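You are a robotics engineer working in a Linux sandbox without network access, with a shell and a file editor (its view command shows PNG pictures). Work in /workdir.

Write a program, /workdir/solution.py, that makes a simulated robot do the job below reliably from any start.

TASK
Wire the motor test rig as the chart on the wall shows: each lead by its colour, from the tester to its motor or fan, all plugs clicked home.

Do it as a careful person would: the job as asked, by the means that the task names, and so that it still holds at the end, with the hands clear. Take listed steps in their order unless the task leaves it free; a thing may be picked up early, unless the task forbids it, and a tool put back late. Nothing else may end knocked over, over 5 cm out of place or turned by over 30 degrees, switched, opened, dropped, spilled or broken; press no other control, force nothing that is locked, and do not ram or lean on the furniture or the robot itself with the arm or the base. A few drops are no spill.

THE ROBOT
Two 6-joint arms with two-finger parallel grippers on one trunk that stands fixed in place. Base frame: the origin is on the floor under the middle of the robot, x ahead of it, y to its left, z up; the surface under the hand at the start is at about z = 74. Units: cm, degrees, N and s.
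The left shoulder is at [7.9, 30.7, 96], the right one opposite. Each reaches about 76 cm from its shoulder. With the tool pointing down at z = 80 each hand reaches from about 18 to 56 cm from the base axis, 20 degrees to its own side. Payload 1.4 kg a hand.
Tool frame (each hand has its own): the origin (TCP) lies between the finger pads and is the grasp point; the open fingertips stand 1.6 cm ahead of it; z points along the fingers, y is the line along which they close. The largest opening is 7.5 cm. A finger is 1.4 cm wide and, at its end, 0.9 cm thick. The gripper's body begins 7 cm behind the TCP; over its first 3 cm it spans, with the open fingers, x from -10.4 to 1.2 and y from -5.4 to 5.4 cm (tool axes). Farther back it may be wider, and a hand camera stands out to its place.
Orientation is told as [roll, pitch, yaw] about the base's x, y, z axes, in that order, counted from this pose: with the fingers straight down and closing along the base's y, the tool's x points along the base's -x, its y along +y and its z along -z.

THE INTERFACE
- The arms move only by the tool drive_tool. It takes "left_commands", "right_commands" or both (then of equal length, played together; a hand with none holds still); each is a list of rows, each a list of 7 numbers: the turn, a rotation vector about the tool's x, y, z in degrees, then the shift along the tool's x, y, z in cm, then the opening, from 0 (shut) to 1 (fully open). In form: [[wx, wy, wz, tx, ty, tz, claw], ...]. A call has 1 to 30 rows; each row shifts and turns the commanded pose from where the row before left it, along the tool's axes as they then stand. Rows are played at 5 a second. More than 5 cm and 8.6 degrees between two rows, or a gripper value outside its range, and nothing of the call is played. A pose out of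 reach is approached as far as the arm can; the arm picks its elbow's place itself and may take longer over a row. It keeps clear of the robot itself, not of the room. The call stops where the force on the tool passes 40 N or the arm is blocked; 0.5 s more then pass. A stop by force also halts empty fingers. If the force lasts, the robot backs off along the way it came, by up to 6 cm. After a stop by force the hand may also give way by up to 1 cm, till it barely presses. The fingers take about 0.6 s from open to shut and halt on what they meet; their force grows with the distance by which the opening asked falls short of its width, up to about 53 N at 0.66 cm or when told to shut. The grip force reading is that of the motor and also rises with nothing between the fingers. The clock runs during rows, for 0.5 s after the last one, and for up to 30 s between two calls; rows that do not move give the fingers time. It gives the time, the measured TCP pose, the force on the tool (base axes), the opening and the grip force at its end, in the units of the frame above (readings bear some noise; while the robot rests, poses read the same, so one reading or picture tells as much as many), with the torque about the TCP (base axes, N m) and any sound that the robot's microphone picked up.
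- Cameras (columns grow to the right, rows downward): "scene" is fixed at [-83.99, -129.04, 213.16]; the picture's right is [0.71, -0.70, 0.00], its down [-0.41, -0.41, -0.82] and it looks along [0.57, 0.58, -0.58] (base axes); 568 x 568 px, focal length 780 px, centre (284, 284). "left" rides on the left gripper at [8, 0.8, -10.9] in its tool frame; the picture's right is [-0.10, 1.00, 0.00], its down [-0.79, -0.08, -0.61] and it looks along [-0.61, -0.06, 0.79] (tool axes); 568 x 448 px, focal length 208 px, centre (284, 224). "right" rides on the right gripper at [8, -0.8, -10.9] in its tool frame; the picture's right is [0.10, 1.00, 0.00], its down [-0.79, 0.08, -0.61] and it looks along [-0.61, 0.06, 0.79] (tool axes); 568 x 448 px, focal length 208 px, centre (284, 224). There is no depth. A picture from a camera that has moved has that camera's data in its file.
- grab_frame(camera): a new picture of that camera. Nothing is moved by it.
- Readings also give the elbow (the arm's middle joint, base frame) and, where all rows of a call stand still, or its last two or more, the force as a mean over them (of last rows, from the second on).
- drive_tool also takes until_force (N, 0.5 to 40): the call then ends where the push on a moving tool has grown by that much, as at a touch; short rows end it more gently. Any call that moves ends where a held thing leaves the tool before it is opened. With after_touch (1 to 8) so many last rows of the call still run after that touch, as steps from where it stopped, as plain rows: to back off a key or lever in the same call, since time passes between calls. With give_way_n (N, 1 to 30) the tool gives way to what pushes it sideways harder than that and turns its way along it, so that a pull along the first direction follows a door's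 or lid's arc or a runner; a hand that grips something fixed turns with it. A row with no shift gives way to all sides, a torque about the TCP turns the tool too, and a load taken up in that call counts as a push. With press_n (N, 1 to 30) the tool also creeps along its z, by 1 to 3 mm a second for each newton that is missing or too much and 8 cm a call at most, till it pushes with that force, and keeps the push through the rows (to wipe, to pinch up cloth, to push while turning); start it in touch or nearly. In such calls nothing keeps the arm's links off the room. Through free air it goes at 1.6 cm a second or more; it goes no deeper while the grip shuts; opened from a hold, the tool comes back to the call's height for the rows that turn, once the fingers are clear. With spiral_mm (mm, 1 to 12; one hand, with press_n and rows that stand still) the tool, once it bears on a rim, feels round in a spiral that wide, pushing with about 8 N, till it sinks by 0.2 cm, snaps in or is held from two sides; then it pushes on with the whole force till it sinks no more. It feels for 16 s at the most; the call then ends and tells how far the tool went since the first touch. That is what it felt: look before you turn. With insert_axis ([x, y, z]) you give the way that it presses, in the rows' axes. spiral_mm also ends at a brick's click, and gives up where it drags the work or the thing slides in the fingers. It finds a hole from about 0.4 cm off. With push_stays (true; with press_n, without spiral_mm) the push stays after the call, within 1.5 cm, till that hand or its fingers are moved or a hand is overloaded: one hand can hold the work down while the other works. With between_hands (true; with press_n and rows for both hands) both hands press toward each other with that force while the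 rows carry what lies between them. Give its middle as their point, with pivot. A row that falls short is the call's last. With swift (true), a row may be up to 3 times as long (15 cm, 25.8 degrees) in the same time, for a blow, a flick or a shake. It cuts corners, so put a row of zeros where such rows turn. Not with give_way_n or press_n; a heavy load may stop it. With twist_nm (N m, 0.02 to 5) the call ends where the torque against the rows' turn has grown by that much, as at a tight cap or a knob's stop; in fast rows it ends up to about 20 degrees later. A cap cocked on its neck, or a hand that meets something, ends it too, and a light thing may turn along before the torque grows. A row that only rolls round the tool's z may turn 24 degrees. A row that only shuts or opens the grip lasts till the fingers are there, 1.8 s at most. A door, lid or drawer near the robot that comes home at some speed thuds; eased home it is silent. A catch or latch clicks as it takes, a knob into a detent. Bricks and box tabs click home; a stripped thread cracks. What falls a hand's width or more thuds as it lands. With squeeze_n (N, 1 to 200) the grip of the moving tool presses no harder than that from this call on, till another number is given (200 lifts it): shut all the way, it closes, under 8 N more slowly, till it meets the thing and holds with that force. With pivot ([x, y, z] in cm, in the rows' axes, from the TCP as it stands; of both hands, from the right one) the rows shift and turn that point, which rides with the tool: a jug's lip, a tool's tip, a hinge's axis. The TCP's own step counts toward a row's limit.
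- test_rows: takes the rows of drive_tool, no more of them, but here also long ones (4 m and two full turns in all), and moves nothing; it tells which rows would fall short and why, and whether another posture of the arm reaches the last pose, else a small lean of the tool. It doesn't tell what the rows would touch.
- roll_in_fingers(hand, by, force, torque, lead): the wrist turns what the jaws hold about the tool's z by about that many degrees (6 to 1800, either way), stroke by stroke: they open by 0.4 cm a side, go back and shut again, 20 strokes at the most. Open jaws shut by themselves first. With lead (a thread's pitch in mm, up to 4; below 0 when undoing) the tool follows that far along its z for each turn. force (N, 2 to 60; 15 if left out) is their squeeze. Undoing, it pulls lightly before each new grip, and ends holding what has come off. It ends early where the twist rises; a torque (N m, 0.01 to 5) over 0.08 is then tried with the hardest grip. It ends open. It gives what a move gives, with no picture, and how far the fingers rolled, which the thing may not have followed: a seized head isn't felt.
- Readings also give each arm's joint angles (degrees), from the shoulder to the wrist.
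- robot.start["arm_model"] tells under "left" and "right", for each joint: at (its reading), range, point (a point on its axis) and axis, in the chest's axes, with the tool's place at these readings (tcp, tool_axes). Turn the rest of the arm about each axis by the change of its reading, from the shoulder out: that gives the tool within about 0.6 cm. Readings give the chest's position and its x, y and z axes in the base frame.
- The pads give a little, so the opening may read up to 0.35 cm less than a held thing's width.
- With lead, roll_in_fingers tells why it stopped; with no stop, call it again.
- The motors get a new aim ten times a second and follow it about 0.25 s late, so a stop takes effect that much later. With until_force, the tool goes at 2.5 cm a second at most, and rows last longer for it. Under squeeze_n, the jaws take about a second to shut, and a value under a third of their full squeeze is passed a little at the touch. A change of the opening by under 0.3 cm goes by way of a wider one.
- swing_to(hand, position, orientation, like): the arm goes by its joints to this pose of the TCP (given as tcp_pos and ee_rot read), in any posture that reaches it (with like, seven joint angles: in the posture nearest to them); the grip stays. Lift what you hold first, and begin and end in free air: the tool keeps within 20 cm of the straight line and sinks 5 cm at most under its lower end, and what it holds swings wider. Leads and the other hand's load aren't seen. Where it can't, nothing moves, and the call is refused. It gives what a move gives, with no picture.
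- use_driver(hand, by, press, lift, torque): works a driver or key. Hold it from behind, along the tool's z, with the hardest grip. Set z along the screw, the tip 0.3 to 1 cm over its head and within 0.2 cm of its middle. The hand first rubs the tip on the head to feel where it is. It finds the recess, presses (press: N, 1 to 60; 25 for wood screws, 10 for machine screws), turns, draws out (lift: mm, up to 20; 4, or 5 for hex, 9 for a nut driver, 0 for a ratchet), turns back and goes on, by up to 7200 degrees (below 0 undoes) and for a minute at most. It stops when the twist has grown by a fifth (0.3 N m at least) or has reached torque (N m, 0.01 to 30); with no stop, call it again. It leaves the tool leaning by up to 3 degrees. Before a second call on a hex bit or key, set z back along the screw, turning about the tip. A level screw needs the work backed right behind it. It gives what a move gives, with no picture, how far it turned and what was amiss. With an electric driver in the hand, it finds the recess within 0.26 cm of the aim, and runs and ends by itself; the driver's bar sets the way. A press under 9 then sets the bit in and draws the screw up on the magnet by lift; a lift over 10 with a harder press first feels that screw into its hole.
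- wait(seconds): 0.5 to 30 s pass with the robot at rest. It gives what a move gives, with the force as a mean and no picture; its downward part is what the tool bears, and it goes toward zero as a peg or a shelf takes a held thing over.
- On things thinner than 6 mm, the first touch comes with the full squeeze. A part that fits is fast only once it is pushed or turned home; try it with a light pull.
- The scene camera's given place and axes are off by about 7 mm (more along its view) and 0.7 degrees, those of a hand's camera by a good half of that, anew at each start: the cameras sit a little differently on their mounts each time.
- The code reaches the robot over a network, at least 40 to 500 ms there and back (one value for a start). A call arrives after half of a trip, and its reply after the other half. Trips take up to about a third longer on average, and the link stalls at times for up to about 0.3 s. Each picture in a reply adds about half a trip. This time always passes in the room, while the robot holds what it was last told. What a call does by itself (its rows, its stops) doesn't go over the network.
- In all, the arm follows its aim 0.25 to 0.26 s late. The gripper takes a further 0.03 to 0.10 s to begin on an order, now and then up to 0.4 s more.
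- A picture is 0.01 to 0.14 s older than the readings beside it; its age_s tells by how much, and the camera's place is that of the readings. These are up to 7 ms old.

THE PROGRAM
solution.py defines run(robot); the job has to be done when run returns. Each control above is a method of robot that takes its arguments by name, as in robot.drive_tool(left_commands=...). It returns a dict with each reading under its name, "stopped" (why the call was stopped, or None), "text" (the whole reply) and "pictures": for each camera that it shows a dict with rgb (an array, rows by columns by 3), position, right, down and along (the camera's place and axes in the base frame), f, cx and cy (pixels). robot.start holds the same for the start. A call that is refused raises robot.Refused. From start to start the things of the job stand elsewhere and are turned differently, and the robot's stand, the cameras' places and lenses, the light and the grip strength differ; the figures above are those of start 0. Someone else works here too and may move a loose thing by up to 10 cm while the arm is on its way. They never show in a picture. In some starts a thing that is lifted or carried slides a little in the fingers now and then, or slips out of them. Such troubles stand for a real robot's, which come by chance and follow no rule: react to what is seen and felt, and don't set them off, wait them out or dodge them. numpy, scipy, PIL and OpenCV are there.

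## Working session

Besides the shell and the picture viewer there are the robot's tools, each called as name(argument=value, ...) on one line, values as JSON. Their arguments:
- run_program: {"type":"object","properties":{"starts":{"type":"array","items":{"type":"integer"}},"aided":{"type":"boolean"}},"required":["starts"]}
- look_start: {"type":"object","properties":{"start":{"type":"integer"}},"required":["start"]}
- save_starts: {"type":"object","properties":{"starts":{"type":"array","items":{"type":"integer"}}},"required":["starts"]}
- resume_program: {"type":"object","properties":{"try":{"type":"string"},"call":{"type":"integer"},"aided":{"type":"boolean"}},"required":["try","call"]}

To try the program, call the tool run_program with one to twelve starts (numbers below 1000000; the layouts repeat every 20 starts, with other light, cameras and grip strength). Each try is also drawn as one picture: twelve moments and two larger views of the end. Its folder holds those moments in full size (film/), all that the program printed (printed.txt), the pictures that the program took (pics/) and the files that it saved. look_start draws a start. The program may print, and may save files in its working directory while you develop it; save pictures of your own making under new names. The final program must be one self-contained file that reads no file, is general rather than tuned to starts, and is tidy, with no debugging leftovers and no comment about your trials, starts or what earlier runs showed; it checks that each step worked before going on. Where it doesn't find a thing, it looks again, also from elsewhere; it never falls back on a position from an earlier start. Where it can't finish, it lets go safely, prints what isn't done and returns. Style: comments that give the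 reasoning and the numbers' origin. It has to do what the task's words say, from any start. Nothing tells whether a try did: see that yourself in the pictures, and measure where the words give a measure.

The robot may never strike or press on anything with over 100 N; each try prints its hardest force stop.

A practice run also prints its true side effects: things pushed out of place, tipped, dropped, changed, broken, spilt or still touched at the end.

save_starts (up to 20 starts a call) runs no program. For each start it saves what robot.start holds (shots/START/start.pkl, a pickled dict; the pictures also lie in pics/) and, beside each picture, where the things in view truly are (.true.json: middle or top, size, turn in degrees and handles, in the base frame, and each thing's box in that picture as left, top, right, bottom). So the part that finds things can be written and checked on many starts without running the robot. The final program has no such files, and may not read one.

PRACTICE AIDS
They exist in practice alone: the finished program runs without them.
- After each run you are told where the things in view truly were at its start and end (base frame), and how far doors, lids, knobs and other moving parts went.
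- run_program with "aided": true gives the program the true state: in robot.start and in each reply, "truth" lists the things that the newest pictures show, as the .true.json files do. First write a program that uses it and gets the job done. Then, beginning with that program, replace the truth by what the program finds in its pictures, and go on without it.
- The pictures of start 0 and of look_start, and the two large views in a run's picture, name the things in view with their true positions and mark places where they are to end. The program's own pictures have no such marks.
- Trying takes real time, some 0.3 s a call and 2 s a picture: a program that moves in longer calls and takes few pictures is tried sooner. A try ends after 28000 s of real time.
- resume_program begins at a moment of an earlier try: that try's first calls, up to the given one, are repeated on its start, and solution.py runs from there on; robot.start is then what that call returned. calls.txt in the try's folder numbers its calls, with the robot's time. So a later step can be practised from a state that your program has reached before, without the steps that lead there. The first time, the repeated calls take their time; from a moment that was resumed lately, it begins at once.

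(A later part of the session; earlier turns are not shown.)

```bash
# Poses in the base frame for the left arm; the right arm's are their mirror images.
PARKED = (27, 46, 100, 0)  # x, y, z and lean
FIRST_LOOKS = ((34, 2, 95, 35), (33, 10, 95, 35), (34, -5, 95, 35), (33, 18, 95, 35))
LOOKOUTS = ((32, 16, 91, 5), (35, 1, 90, 10), (32, 31, 91, 0), (40, 22, 90, 0), (40, 6, 90, 0), (28, 12, 94, -12),
            (28, 28, 94, -12))
ROBOT_FRONT = 19.0  # below z = 88 the robot's own frame reaches this far
PATIENCE = 14       # setbacks after which a lead is given up


class Job:
    def __init__(self, robot):
        self.estimate = Estimate()
        self.arms = [Arm(robot, side, self.estimate) for side in ("left", "right")]
        self.active = None
        self.chart = {}                                  # channel: colour
        self.filled = set()                              # sockets with their plug clicked home
        self.loose = {colour: [] for colour in COLOURS}  # plugs as last seen
        self.bench = None
        self.held = None                                 # (colour, pose in the tool frame)
        self.setbacks = Counter()
        self.failed = []                                 # grasps that didn't work

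    def sockets(self, colour):
        return [socket for socket in SOCKETS if self.chart[socket[1]] == colour]

    def open_sockets(self, colour):
        return [socket for socket in self.sockets(colour) if socket not in self.filled]

    def other_end(self, plug):
        """Where the other end of this plug's lead is; the plug's own place if that isn't known."""
        ends = ([at_socket(socket, 0)[:3, 3] for socket in self.sockets(plug.colour) if socket in self.filled]
                + [other.place for other in self.loose[plug.colour] if other is not plug])
        return (ends or [plug.place])[0]

    # ---- moving about and looking

    def station(self, arm, place):
        x, y, z, lean = place
        return arm.go_read(pose((x, y * arm.outward, z), pitch=-lean) @ DOWN, step=4.0, turn=8.0)

    def rise(self, arm):
        """Straight up, till the hand is over the rig and the leads."""
        if arm.tool[2, 3] < RIG_TOP:
            arm.go(shifted(arm.tool, (-0.5, 0, RIG_TOP + 2 - arm.tool[2, 3])))

    def use(self, arm):
        """Makes this the working arm; the other waits at its side."""
        if arm is self.active:
            return
        other = self.arms[1 - arm.index]
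        self.rise(other)
        self.station(other, PARKED)
        self.active = arm
        for place in ((32, 14, 96, 10), (30, 28, 92, 0), (34, 4, 90, 0)):
            if not arm.calibrated:
                arm.claw = 1.0
                self.station(arm, place)
                arm.calibrate()

    def begin(self):
        """Finds the rig and reads the chart."""
        guesses = [(dx, 0, 0, yaw) for yaw in (0, -8, 8) for dx in (0, -4, 4)]
        found = False
        for arm, place in itertools.product(self.arms[::-1], FIRST_LOOKS):
            self.use(arm)
            self.station(arm, place)
            view = arm.look(starts=guesses[:1] if found else guesses)
            found |= view.located
            self.chart = (read_chart(view) if view.located else None) or {}
            if self.chart:
                return
        raise Setback("the chart couldn't be read" if found else "the rig wasn't found")

    def survey(self, colours, most):
        """Looks from up to `most` places, till all loose plugs of these leads are seen from near."""
        expected = {colour: [plug.place for plug in self.loose[colour]] for colour in colours}
        lookouts, views = list(itertools.product(self.arms, LOOKOUTS)), []
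        self.loose.update({colour: [] for colour in colours})

        def wanted(colour):
            good = [plug for plug in self.loose[colour]
                    if plug.score > 0.2 and min(abs(view.eye[1] - plug.place[1]) for view in views) < 17]
            return len(good) < len(self.open_sockets(colour))

        def effort(lookout):
            arm, place = lookout
            y = apply(inv(self.estimate.rig), (place[0], place[1] * arm.outward, 0))[1]
            off = [abs(y - last[1]) for colour in filter(wanted, colours)
                   for last in [plug.place for plug in self.loose[colour]] or expected[colour]]
            again = sum(max(0, 14 - abs(view.eye[1] - y)) for view in views)
            return 2.5 * LOOKOUTS.index(place) + np.mean(off or [0]) + again + 6 * (arm is not self.active)

        while len(views) < most and any(map(wanted, colours)):
            arm, place = min(lookouts, key=effort)
            lookouts.remove((arm, place))
            self.use(arm)
            self.rise(arm)
            arm.claw = 1.0
            self.station(arm, place)
            views.append(arm.look(self.filled))
            for colour in filter(wanted, colours):
                plugs = [plug for plug in self.loose[colour] + self.find(views[-1], colour) if plug.score > 0.1]
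                self.loose[colour] = distinct(plugs, 2.5)[:len(self.open_sockets(colour))]
        self.bench = Bench(views, sum(self.loose.values(), []))

    def find(self, view, colour, *where):
        """The loose plugs of a lead in a view; one that is in its socket isn't taken for them."""
        seated = [at_socket(socket, -NOSE[0]) for socket in self.filled]
        return [plug for plug in find_plugs(view, colour, *where)
                if not any(PLUG_ROOM.hides(apply(inv(T), [plug.place]), apply(inv(T), view.eye))[0] for T in seated)]

    # ---- choosing

    def blocked(self, tool):
        """Whether the hand would touch the rig or the robot's own frame."""
        x, _, z = apply(self.estimate.rig @ tool, HAND_POINTS).T
        return meets_rig(tool, self.filled) or ((x < ROBOT_FRONT) & (z < 88)).any()

    def pluggable(self, plug):
        return (not plug.on_side and abs(dip(plug.T)) < 15 and abs(heading(plug.T)) < 110
                and not self.blocked(Grasp.for_plugging(None, plug).tool(plug.T)))

    def plan(self):
        """The next lead and where it is to go, or None if there is nothing left to try."""
        leads, done = {}, []
        for colour in COLOURS:
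            lane = sorted(SOCKETS[socket][0] for socket in self.sockets(colour))
            if not self.open_sockets(colour) or self.setbacks[colour] >= PATIENCE:
                done.append(lane)
                continue
            ys = ([plug.place[1] for plug in self.loose[colour]]
                  or [T[1, 3] for T in self.bench.cable(colour)] or lane)
            begun = len(self.open_sockets(colour)) == 1
            leads[colour] = Lead((min(ys), max(ys)), lane, begun, not all(map(self.pluggable, self.loose[colour])),
                                 0.6 * max(0, self.setbacks[colour] - 2) - 4 * begun + 4)
        return first_move(leads, done, self.bench.stacked())

    def grasp_cost(self, grasp):
        tool = grasp.tool(grasp.plug.T)
        if self.blocked(tool):
            return np.inf
        tried = sum(0.7 + 0.7 * (abs(old.lean - grasp.lean) < 5)
                    for old in self.failed if np.linalg.norm(old.tool(old.plug.T)[:3, 3] - tool[:3, 3]) < 2)
        return (grasp.arm.strain(tool, shifted(tool, (0, 0, HOVER))) + tried + 0.2 * (grasp.arm is not self.active)
                + grasp.hindrance(self.bench, {self.chart[socket[1]] for socket in self.filled}))

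    def ways_to_plug(self, colour):
        """(cost, grasp, action, goal) for each plug that one arm could take straight to a socket."""
        plugs, sockets = self.loose[colour], self.open_sockets(colour)
        for arm, plug, socket in itertools.product(self.arms, filter(self.pluggable, plugs), sockets):
            grasp, goal = Grasp.for_plugging(arm, plug), at_socket(socket, -NOSE[0] - 1)
            cost = self.grasp_cost(grasp) + arm.strain(grasp.tool(goal))
            if len(plugs) == 2:
                # The other plug shouldn't be dragged. The lead stays untwisted if its left plug
                # goes to its left socket and if no plug passes over the other.
                y, partner = plug.place[1], self.other_end(plug)
                its_goal = sum(SOCKETS[other][0] for other in sockets) - goal[1, 3]
                cost += (max(0, np.linalg.norm(partner - goal[:3, 3]) - SPAN + 2) / 4
                         + 0.5 * ((partner[1] - y) * (its_goal - goal[1, 3]) < 0)
                         + 0.5 * ((partner[1] - y) * (partner[1] - goal[1, 3]) < 0))
            yield cost, grasp, self.plug_in, socket

    def ways_to_shift(self, plugs, slot):
        """The same for laying a plug down at `slot` or, with none, where it can be taken better."""
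        for plug in plugs:
            y, partner = plug.place[1], self.other_end(plug)[1]
            if slot is None:
                lane = [SOCKETS[socket][0] for socket in self.open_sockets(plug.colour)]
                aim = y + np.clip(min(lane, key=lambda end: abs(end - y)) - y, -10, 10)
            else:
                aim = slot + APART / 2 * np.sign(slot - partner if abs(partner - slot) < APART else y - partner)
            for arm, turn, lean, ahead in itertools.product(self.arms, (0, 180), (40, 20, 0, -18), (0, 0.6, -0.6)):
                grasp = Grasp.from_above(arm, plug, lean, turn, ahead)
                cost = self.grasp_cost(grasp)
                if cost < np.inf:
                    there = grasp._replace(turn=0).tool(pose((-10, aim, LYING_Z)))
                    yield (2 + cost + min(arm.strain(there), 1.5) + 0.3 * abs(ahead) + abs(lean - 25) / 100 + turn / 180
                           + abs(wrap(heading(plug.T) + turn)) / 300 + 0.5 * ((partner - y) * (partner - aim) < 0),
                           grasp, self.shift, aim)

    def ways_to_tug(self, colour, plugs):
        """The same for drawing a plug out by its cable, best from 6 cm behind it."""
        others = [other for other in COLOURS if other != colour]
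        anchors = [at_socket(socket, 0)[:3, 3] for socket in self.filled]
        for T in self.bench.cable(colour):
            place = T[:3, 3]
            # Within 7 cm of a socket a cable is in the air.
            if any(np.linalg.norm(place - anchor) < 7 for anchor in anchors):
                continue
            plug = min(plugs, key=lambda plug: np.linalg.norm(plug.place - place), default=None)
            away = T[:3, 0] * np.sign(T[:3, 0] @ (place - plug.place) if plug else -14 - place[0])
            cost = 4.5 + (abs(np.linalg.norm(plug.place - place) - 6) / 5 if plug else 1)
            cost += 15 * self.bench.taken(grid(T, (-1, 2), (-1.6, 1.6), (0, 0)), others)
            for arm, lean in itertools.product(self.arms, (30, 10, -10)):
                grasp = Grasp.from_above(arm, Plug(colour, shifted(T, (0, 0, LYING_Z - place[2])), 0), lean)
                pull = next((pull * away for pull in (7, 5, 3)
                             if not self.blocked(shifted(grasp.tool(grasp.plug.T), pull * away))), None)
                if pull is not None:
                    yield cost + self.grasp_cost(grasp) + (7 - np.linalg.norm(pull)) / 5, grasp, self.tug, pull

    def landing(self, arm, aim, anchor):
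        """Poses for the held plug over a clear spot near y = `aim`, the best first: facing the
        rig, where it can be taken for plugging."""
        colour, held = self.held
        here = arm.tool @ held
        others = [other for other in COLOURS if other != colour]
        raised = {self.chart[socket[1]] for socket in self.filled}
        plugs = [plug.place for plug in self.bench.plugs if plug in self.loose[plug.colour]]
        spots = []
        for x, y in itertools.product(np.arange(-4, -21, -1.6), np.arange(MAT_Y[0] + 2, MAT_Y[1] + 7, 1.3)):
            room = grid(pose((x, y, LYING_Z)), (-3, 1.6), (-2.4, 2.4), (0, 0))
            cost = (abs(y - aim) / 4 + abs(x + 8) / 8 + 10 * self.bench.taken(room, others)
                    + 0.5 * (not self.bench.seen[self.bench.cells(room)].all())
                    + sum(4 * ramp(np.hypot((x - px) / 1.5, y - py), 4.5, 2.5) for px, py, _ in plugs)
                    + max(0, np.hypot(x - anchor[0], y - anchor[1]) - SPAN + 3)
                    + sum(x > -11 and abs(y - SOCKETS[socket][0]) < 4 for socket in self.filled))
            spots += [(cost + abs(yaw) / 60, pose((x, y, LYING_Z), yaw=yaw))
                      for yaw in (0, 30, -30, 60, -60, 100, -100, 140, -140) if cost < 12]
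        spots = sorted(((cost + 2 * (not self.pluggable(Plug(colour, T, 0))), T) for cost, T in spots),
                       key=lambda spot: spot[0])
        # A plug on its side tips over beyond 37 degrees. It is tried to both sides in turn, as the
        # cable's twist may work against one.
        on_side = Plug(colour, here, 0).on_side
        roll = (55 if len(self.failed) % 2 else -55) * on_side
        for _, T in spots:
            T = shifted(T, (0, 0, 0.25 + 0.9 * on_side)) @ pose(roll=roll) @ inv(level(here)) @ here
            tool = T @ inv(held)
            lowest = apply(tool, HAND_POINTS)[:, 2].min()
            if not self.blocked(tool) and arm.strain(tool) < 1:
                yield shifted(T, (0, 0, max(0, MAT_Z + 0.3 - lowest)))

    # ---- handling

    def pick(self, grasp):
        """Takes the plug, steering by the hand's camera, and lifts it clear."""
        arm, plug = grasp.arm, grasp.plug
        gap = HIGH if grasp.cable_beside(self.bench) or grasp.lean != PLUGGING_LEAN else LOW
        arm.claw = (READY + 0.6) / OPENING
        above = shifted(grasp.tool(plug.T), (0, 0, HOVER))
        self.failed.append(grasp)
        if not arm.go(shifted(above, (0, 0, 3)), above):
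            raise Setback("the hand didn't get over the plug")
        view = arm.look(self.filled)
        there = self.find(view, plug.colour, plug.place, 2.0)
        seen = min(there, key=lambda other: np.linalg.norm(other.place - plug.place), default=None)
        if not seen or seen.on_side != plug.on_side or abs(wrap(heading(seen.T) - heading(plug.T))) > 25:
            seen = plug
        seen = follow_plug(view, seen, [0.4, 0.4, 0.4, 6, 6, 6])
        if not seen or seen.score < 0.45:
            raise Setback("the plug isn't where it was")
        for height in (1.6, 0, 0, 0):
            arm.claw = READY / OPENING
            if not arm.nudge(shifted(grasp.tool(seen.T, gap), (0, 0, height))):
                raise Setback("the hand didn't get down to the plug")
            # Down at the mat, a cable may hide the plug from the camera; the last sight then holds.
            again = follow_plug(arm.look(self.filled), seen, [0.2, 0.2, 0.2, 2, 1, 3])
            seen = again or seen
            off = (arm.tool - grasp.tool(seen.T, gap))[:3, 3] @ level(seen.T)[:3, :3]
            if (abs(off) < (0.17, 0.35, 0.17)).all():
                break
        if off[2] > 0.4:
            raise Setback("the fingers rest on something")
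        # The pads put the plug in their middle and square to them; it keeps its height and its dip,
        # which counts only beyond the few degrees that a picture can tell.
        held = inv(arm.tool) @ level(seen.T) @ pose(pitch=dip(seen.T) * (abs(dip(seen.T)) > 5))
        held[1, 3] = 0
        square = inv(hold(grasp.lean, 0, 0)) @ pose(yaw=grasp.turn)
        held[:3, :3] = (square @ pose(pitch=dip(square.T @ held)) @ pose(roll=90 * seen.on_side))[:3, :3]
        arm.grip(0)
        # The pads give, so the opening reads 0.1 to 0.2 cm less than the body's width.
        if not -0.33 < arm.width - BODY[2 if seen.on_side else 1] < 0.05:
            raise Setback("the fingers didn't close on the plug alone")
        self.held = plug.colour, held
        self.loose[plug.colour].remove(plug)
        self.carry(arm, [shifted(arm.tool @ held, (-0.5, 0, HOVER))])

    def carry(self, arm, way, step=2.5):
        """Moves the held plug through these poses."""
        width = arm.width
        through = arm.go(*(T @ inv(self.held[1]) for T in way), step=step)
        if arm.width < width - 0.3:
            self.held = None
            raise Setback("the plug slipped out")
        if not through:
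            raise Setback("the hand was stopped on its way")

    def arc(self, arm, anchor, *ending):
        """A way for the held plug to the poses `ending`, or None. It goes in a high arc over the
        lead's other end, which keeps the cable in the air: else it would plough through the
        other leads. It stays in front of the rig, where a plug that slips out can be got back."""
        start, end = arm.tool @ self.held[1], shifted(ending[0], (0, 0, max(0, 2.5 - ending[0][2, 3])))
        turn, travel = to_step(inv(start) @ end)[3:], np.linalg.norm(end[:3, 3] - start[:3, 3])
        for radius in (SPAN - 5, SPAN - 14, 0):
            way = []
            for t in np.linspace(0, 1, 5):
                T = start @ from_step(np.r_[0, 0, 0, turn * t])
                x, y, z = start[:3, 3] * (1 - t) + end[:3, 3] * t
                x = np.clip(x, -12, -8) if radius else x
                height = np.sqrt(max(0, radius ** 2 - (x - anchor[0]) ** 2 - (y - anchor[1]) ** 2))
                T[:3, 3] = x, y, max(z, anchor[2] + min(height, HOVER + travel))
                way.append(T)
            way += [shifted(end, (way[-1][0, 3] - end[0, 3], 0, 2)), end, *ending]
            if arm.can_go(*(T @ inv(self.held[1]) for T in way)):
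                return way
        return None

    def lay_down(self, arm, aim, anchor):
        """Lays the held plug on the mat near y = `aim`. Tells whether there was a way."""
        colour = self.held[0]
        for T in itertools.islice(self.landing(arm, aim, anchor), 0, 40, 2):
            way = self.arc(arm, anchor, T)
            if way:
                self.carry(arm, way[:-1] + [shifted(T, (0, 0, 1.5))])
                arm.look(self.filled, self.held[1])
                arm.nudge(T @ inv(self.held[1]))
                self.loose[colour].append(Plug(colour, T, 0))
                self.release(arm)
                return True
        return False

    def release(self, arm):
        self.held = None
        if arm.claw < READY / OPENING - 0.1:
            arm.grip(READY - 0.3)
        self.rise(arm)

    def let_go(self, arm):
        """Frees the hand after a setback: a plug is laid on a clear spot, or else set down here."""
        try:
            if self.held and self.lay_down(arm, arm.tool[1, 3], arm.tool[:3, 3]):
                return
        except Setback:
            pass
        if self.held:
            tool = shifted(arm.tool, (min(0, -7 - arm.tool[0, 3]), 0, 0))
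            arm.go(tool, shifted(tool, (0, 0, MAT_Z + 1.2 - apply(tool, HAND_POINTS)[:, 2].min())), until_force=15)
        self.release(arm)

    def shift(self, grasp, aim):
        anchor = self.other_end(grasp.plug)
        self.pick(grasp)
        if not self.lay_down(grasp.arm, aim, anchor):
            raise Setback("there is no better place for the plug")

    def tug(self, grasp, pull):
        """Pinches the cable on the mat and draws it along itself; its plug follows, lying flat."""
        arm, tool = grasp.arm, grasp.tool(grasp.plug.T, 0)
        self.failed.append(grasp)
        arm.claw = 2.2 / OPENING
        arm.go(shifted(tool, (0, 0, HOVER + 3)), shifted(tool, (0, 0, 2.5)))
        arm.look(self.filled)
        arm.nudge(shifted(tool, (0, 0, -0.25)), until_force=12)  # just onto the mat
        arm.grip(0)
        if not 0.08 < arm.width < CABLE + 0.1:
            raise Setback("the fingers didn't close on the cable alone")
        arm.go(shifted(tool, (0, 0, 1)), shifted(tool, pull + (0, 0, 1)), step=1.5)
        self.release(arm)

    def check_hold(self, arm, taken):
        """Looks at the rig and at the plug in the hand, which may have slid since it was taken."""
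        view = arm.look(self.filled, taken)
        tool = view.cam @ inv(arm.mount)
        fits = [(*fit_plug(view, tool @ taken, [0.06, 0.1, 0.2 + abs(z), 1, 0.5, 1], (0, 0, z, 0, 0, 0)), z)
                for z in (0, -0.3, -0.6, 0.3)]
        T, _, _ = max(fits, key=lambda fit: fit[1] - 0.15 * abs(fit[2]))
        self.held = self.held[0], inv(tool) @ T

    def plug_in(self, grasp, socket):
        arm, anchor = grasp.arm, self.other_end(grasp.plug)
        self.pick(grasp)
        taken = self.held[1]
        # The plug comes down close to the rig, where no neighbour's cable can cross before it.
        way = self.arc(arm, anchor, at_socket(socket, 2.2, 2.0))
        if not way:
            raise Setback("the arm can't get to the socket")
        self.carry(arm, way)
        for aim in (0.0, -0.25):
            for gap in (1.2, 0.7, 0.3):
                self.check_hold(arm, taken)
                arm.nudge(at_socket(socket, gap, aim) @ inv(self.held[1]))
            # The mouth leads the plug in from about 3 mm off and the latch takes about 15 N.
            if arm.press(21, spiral_mm=4):
                self.filled.add(socket)
                return self.release(arm)
            self.carry(arm, [shifted(arm.tool @ self.held[1], (-1.8, 0, 0))], step=1.0)
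        raise Setback("the plug didn't click home")

    def work_on(self, colour, slot):
        """One step for this lead, by the cheapest way that the arm can go. Tells whether there
        was anything to do."""
        plugs = [plug for plug in self.loose[colour] if slot is None or abs(plug.place[1] - slot) > APART - 1]
        if not self.open_sockets(colour) or (self.loose[colour] and not plugs):
            return False
        kinds = [self.ways_to_plug(colour) if slot is None else (), self.ways_to_shift(plugs, slot),
                 self.ways_to_tug(colour, plugs)]
        ways = []
        for kind, limit in zip(kinds, (2, 4.5, 20)):  # the next kind costs at least this
            ways = sorted(ways + list(kind), key=lambda way: way[0])
            for cost, grasp, action, goal in [way for way in ways if way[0] < limit][:30]:
                self.use(grasp.arm)
                # Tried 6 mm nearer to the robot, as the closer look may move the goal.
                tool = shifted(grasp.tool(grasp.plug.T), (-0.6, 0, 0))
                way = [shifted(tool, (0, 0, HOVER + 3)), tool, shifted(tool, (-0.5, 0, HOVER))]
                if action == self.plug_in:
                    way += [grasp.tool(at_socket(goal, 3.5, 2.5)), grasp.tool(at_socket(goal, -NOSE[0]))]
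                if grasp.arm.can_go(*way):
                    action(grasp, goal)
                    if action != self.tug:
                        self.failed.pop()
                    self.setbacks[colour] += 0.4 * (action != self.plug_in)
                    return True
            ways = [way for way in ways if way[0] >= limit]
        raise Setback("no plug is within reach" if plugs else "no loose plug is to be seen")

    # ---- checking

    def inspect(self):
        """Looks at all plugged sockets from above and notes those whose plug is out."""
        for arm in self.arms:
            arm.heard["pop"] = 0
        for y, arm in ((17, self.arms[0]), (0, None), (-20, self.arms[1])):
            sockets = [socket for socket in self.filled if abs(SOCKETS[socket][0] - y) < 8.5]
            if sockets:
                arm = arm or self.active
                self.use(arm)
                arm.claw = 1.0
                arm.go(pose((-3, y, 9), pitch=-20) @ DOWN)
                view = arm.look(self.filled)
                for socket in sockets:
                    if not self.seated(view, socket):
                        self.filled.remove(socket)

    def seated(self, view, socket):
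        colour, home = self.chart[socket[1]], at_socket(socket, -NOSE[0])
        T, fit = max((fit_plug(view, home, [0.6, 0.1, 0.05, 1, 1, 2], (x, 0, 0, 0, 0, 0)) for x in (0, -0.5)),
                     key=lambda result: result[1])
        return colour_share(view, colour, T) > 0.3

    def run(self):
        self.begin()
        while True:
            self.survey(COLOURS, 5)
            move = self.plan()
            if move is None:
                before = len(self.filled)
                self.inspect()
                if len(self.filled) == before:
                    return
                continue
            colour, slot = move
            try:
                if not self.loose[colour]:
                    self.survey([colour], 10)
                if not self.work_on(colour, slot):
                    raise Setback("it lies there already")
                while self.setbacks[colour] < PATIENCE and not any(arm.heard["pop"] for arm in self.arms):
                    self.survey([colour], 6)
                    if not self.work_on(colour, slot):
                        break
            except Setback as setback:
                print(f"{colour} lead: {setback}")
                self.setbacks[colour] += 1
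                self.let_go(self.active)
            if any(arm.heard["pop"] for arm in self.arms):
                self.inspect()

    def finish(self):
        for arm in sorted(self.arms, key=lambda arm: arm is not self.active):
            self.let_go(arm)
            self.station(arm, PARKED)


def run(robot):
    job = Job(robot)
    try:
        job.run()
    except (Setback, robot.Refused) as reason:
        print(f"Stopped: {reason}")
    job.finish()
    left = [f"{end} {channel}" for end, channel in SOCKETS if (end, channel) not in job.filled]
    print("Not plugged in: " + ", ".join(left) if left else "All ten plugs are clicked home.")
E
python3 - <<'E'
s=open('/workdir/src/dev.py').read()
i=s.index("trace(Job, 'survey'"); j=s.index("trace(Arm, 'calibrate'")
s=s[:i]+'''def short(p): return '%s(%.0f,%.0f,%.0f%s s%.1f)' % (p.colour[0], *p.place[:2], heading(p.T), ' SIDE' * bool(p.on_side), p.score)
def surveyed(s, r, cs, most):
    b = s.bench; n = s.arms[0].robot.n
    if b.views:
        im = np.zeros(b.PLACES.shape[:2] + (3,), np.uint8); im[b.seen] = 50
        for c, col in zip(COLOURS, [(0, 0, 255), (0, 200, 0), (255, 60, 60), (0, 255, 255), (255, 255, 255)]):
            im[b.masks[c] > 0] = col
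            for p in s.loose[c]: cv2.polylines(im, [np.array(b.cells(apply(p.T, [(-1.1, -.8, 0), (1.1, -.8, 0), (1.9, 0, 0), (1.1, .8, 0), (-1.1, .8, 0)]))[::-1], np.int32).T.copy()], True, col, 2)
        cv2.imwrite('map_%03d.png' % n, im[::-1, ::-1])
    return '%d views ' % len(b.views) + ' '.join(short(p) for c in cs for p in s.loose[c])
trace(Job, 'survey', after=surveyed)
trace(Job, 'plan', after=lambda s, r: (r, s.bench.stacked()))
trace(Job, 'plug_in', True); trace(Job, 'shift', True); trace(Job, 'tug', True, lambda s, r, g, p: g.arm.width); trace(Job, 'inspect', True)
trace(Job, 'pick', after=lambda s, r, g: 'held %s width %s' % (show(hold(g.lean, g.back, LOW) @ s.held[1]), g.arm.width))
trace(Job, 'arc', after=lambda s, r, *a: r and 'top %.0f end %s' % (max(T[2, 3] for T in r), show(r[-1])))
trace(Job, 'check_hold', after=lambda s, r, a, h: 'held %s plug %s %s' % (show(GR @ s.held[1]), show(a.tool @ s.held[1]), tp(s.held[0], (a.tool @ s.held[1])[:3, 3])))
trace(Arm, 'press', after=lambda a, r, *_: '%s tip %s' % (r, JOB[0].held and apply(a.tool @ JOB[0].held[1], (TIP, 0, 0))))
def seat_info(s, r, view, socket):
    colour, home = s.chart[socket[1]], at_socket(socket, -NOSE[0])
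    return socket, r, view.located, [(round(T[0, 3] - home[0, 3], 2), round(f, 2), round(float(colour_share(view, colour, T)), 2)) for T, f in (fit_plug(view, home, [0.6, 0.1, 0.05, 1, 1, 2], (x, 0, 0, 0, 0, 0)) for x in (0, -0.5))]
trace(Job, 'seated', after=seat_info)
'''+s[j:]
s=s.replace("filled=set(a[0]), held=k.get('held'))","filled=set(a[0]) if a else set(), held=a[1] if len(a) > 1 else None)")
s=s.replace("np.set_printoptions(suppress=True, linewidth=200, precision=2)","np.set_printoptions(suppress=True, linewidth=200, precision=2, legacy='1.25')")
open('/workdir/src/dev.py','w').write(s)
E
./mk.sh; cat > p1.py <<'E'
exec(open('ld.py').read())
import time
chart={'X': 'red', 'Y': 'green', 'Z': 'blue', 'E': 'yellow', 'FAN': 'white'}
for s in range(20):
    tr=json.load(open(glob.glob(f'shots/{s}/pics/*scene.true.json')[0]))
    tr=tr if isinstance(tr,list) else tr.get('things',tr)
    P={}
    for f in glob.glob(f'shots/{s}/pics/*.true.json'):
        t=json.load(open(f)); t=t if isinstance(t,list) else t['things']
        for a in t:
            if 'plug' in a['name']: P.setdefault(a['name'].split()[0],set()).add(tuple(a['centre']))
    off=np.mean([p[1] for c in P for p in P[c]])+2
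    leads={c:Lead((min(p[1]-off for p in P[c]),max(p[1]-off for p in P[c])),sorted(SOCKETS[k][0] for k in SOCKETS if chart[k[1]]==c),False,False,0) for c in P}
    done=[];out=[];t0=time.time();tt=None
    txt=' '.join('%s%.0f'%(c[0],np.mean(l.lying)) for c,l in sorted(leads.items(),key=lambda a:-a[1].lying[0]))
    while leads and len(out)<12:
        c,y=first_move(leads,done,set()); tt=tt or time.time()-t0; out.append(c[0].upper() if y is None else f'{c[0]}>{y}')
        if y is None: done.append(leads.pop(c).lane)
        else: leads[c]=leads[c]._replace(lying=(y-2.6,y+2.6))
    print(s,txt,'|',' '.join(out),'%.1fs'%tt)
E
python3 p1.py
```

```text
0 g21 y10 w-2 r-13 b-25 | g>38 y>29 R b>-34 W B Y G 0.2s
1 g21 y11 w-5 r-17 b-20 | g>38 y>29 b>-34 R W B Y G 0.3s
2 g21 y5 w-2 r-16 b-18 | y>-28 G R w>6 B Y W 0.1s
3 g19 y7 w-0 r-10 b-26 | b>-34 w>-21 y>29 G R W B Y 0.1s
4 g23 y8 w-2 r-17 b-23 | g>38 y>29 R b>-34 W B Y G 0.2s
5 y12 g12 w3 r-12 b-25 | w>-3 y>29 G R b>-34 W B Y 0.2s
6 g18 y7 w-4 r-4 b-27 | y>29 G R b>-34 W B Y 0.0s
7 g23 y7 w-2 r-14 b-24 | g>38 y>29 R b>-34 W B Y G 0.1s
8 y14 g10 w-1 r-12 b-22 | w>-3 y>29 G R b>-34 W B Y 0.2s
9 g21 y12 r-10 w-10 b-23 | g>29 y>1 R b>-34 W Y G B 0.2s
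10 g19 y10 w-5 r-14 b-20 | y>29 G R b>-34 W B Y 0.1s
11 g21 y9 w-6 r-12 b-22 | g>29 b>-34 w>-21 y>1 R W Y G B 0.3s
12 g23 y7 w-2 r-13 b-26 | g>38 y>29 R b>-34 W B Y G 0.1s
13 g18 y14 w-0 r-15 b-27 | w>-3 y>29 G R b>-34 W B Y 0.1s
14 g23 y5 w-5 r-17 b-28 | g>38 y>29 R b>-34 W B Y G 0.1s
15 g24 y7 w-2 r-14 b-25 | g>38 y>29 R b>-34 W B Y G 0.1s
16 g18 y9 w-3 r-13 b-22 | y>29 G R b>-34 W B Y 0.1s
17 g19 y12 w0 r-13 b-28 | w>-3 y>29 G R b>-34 W B Y 0.1s
18 g17 y4 w-5 r-8 b-19 | y>29 G R b>-34 W B Y 0.1s
19 g17 y5 w1 r-14 b-19 | y>29 w>-28 G R B W Y 0.1s
```

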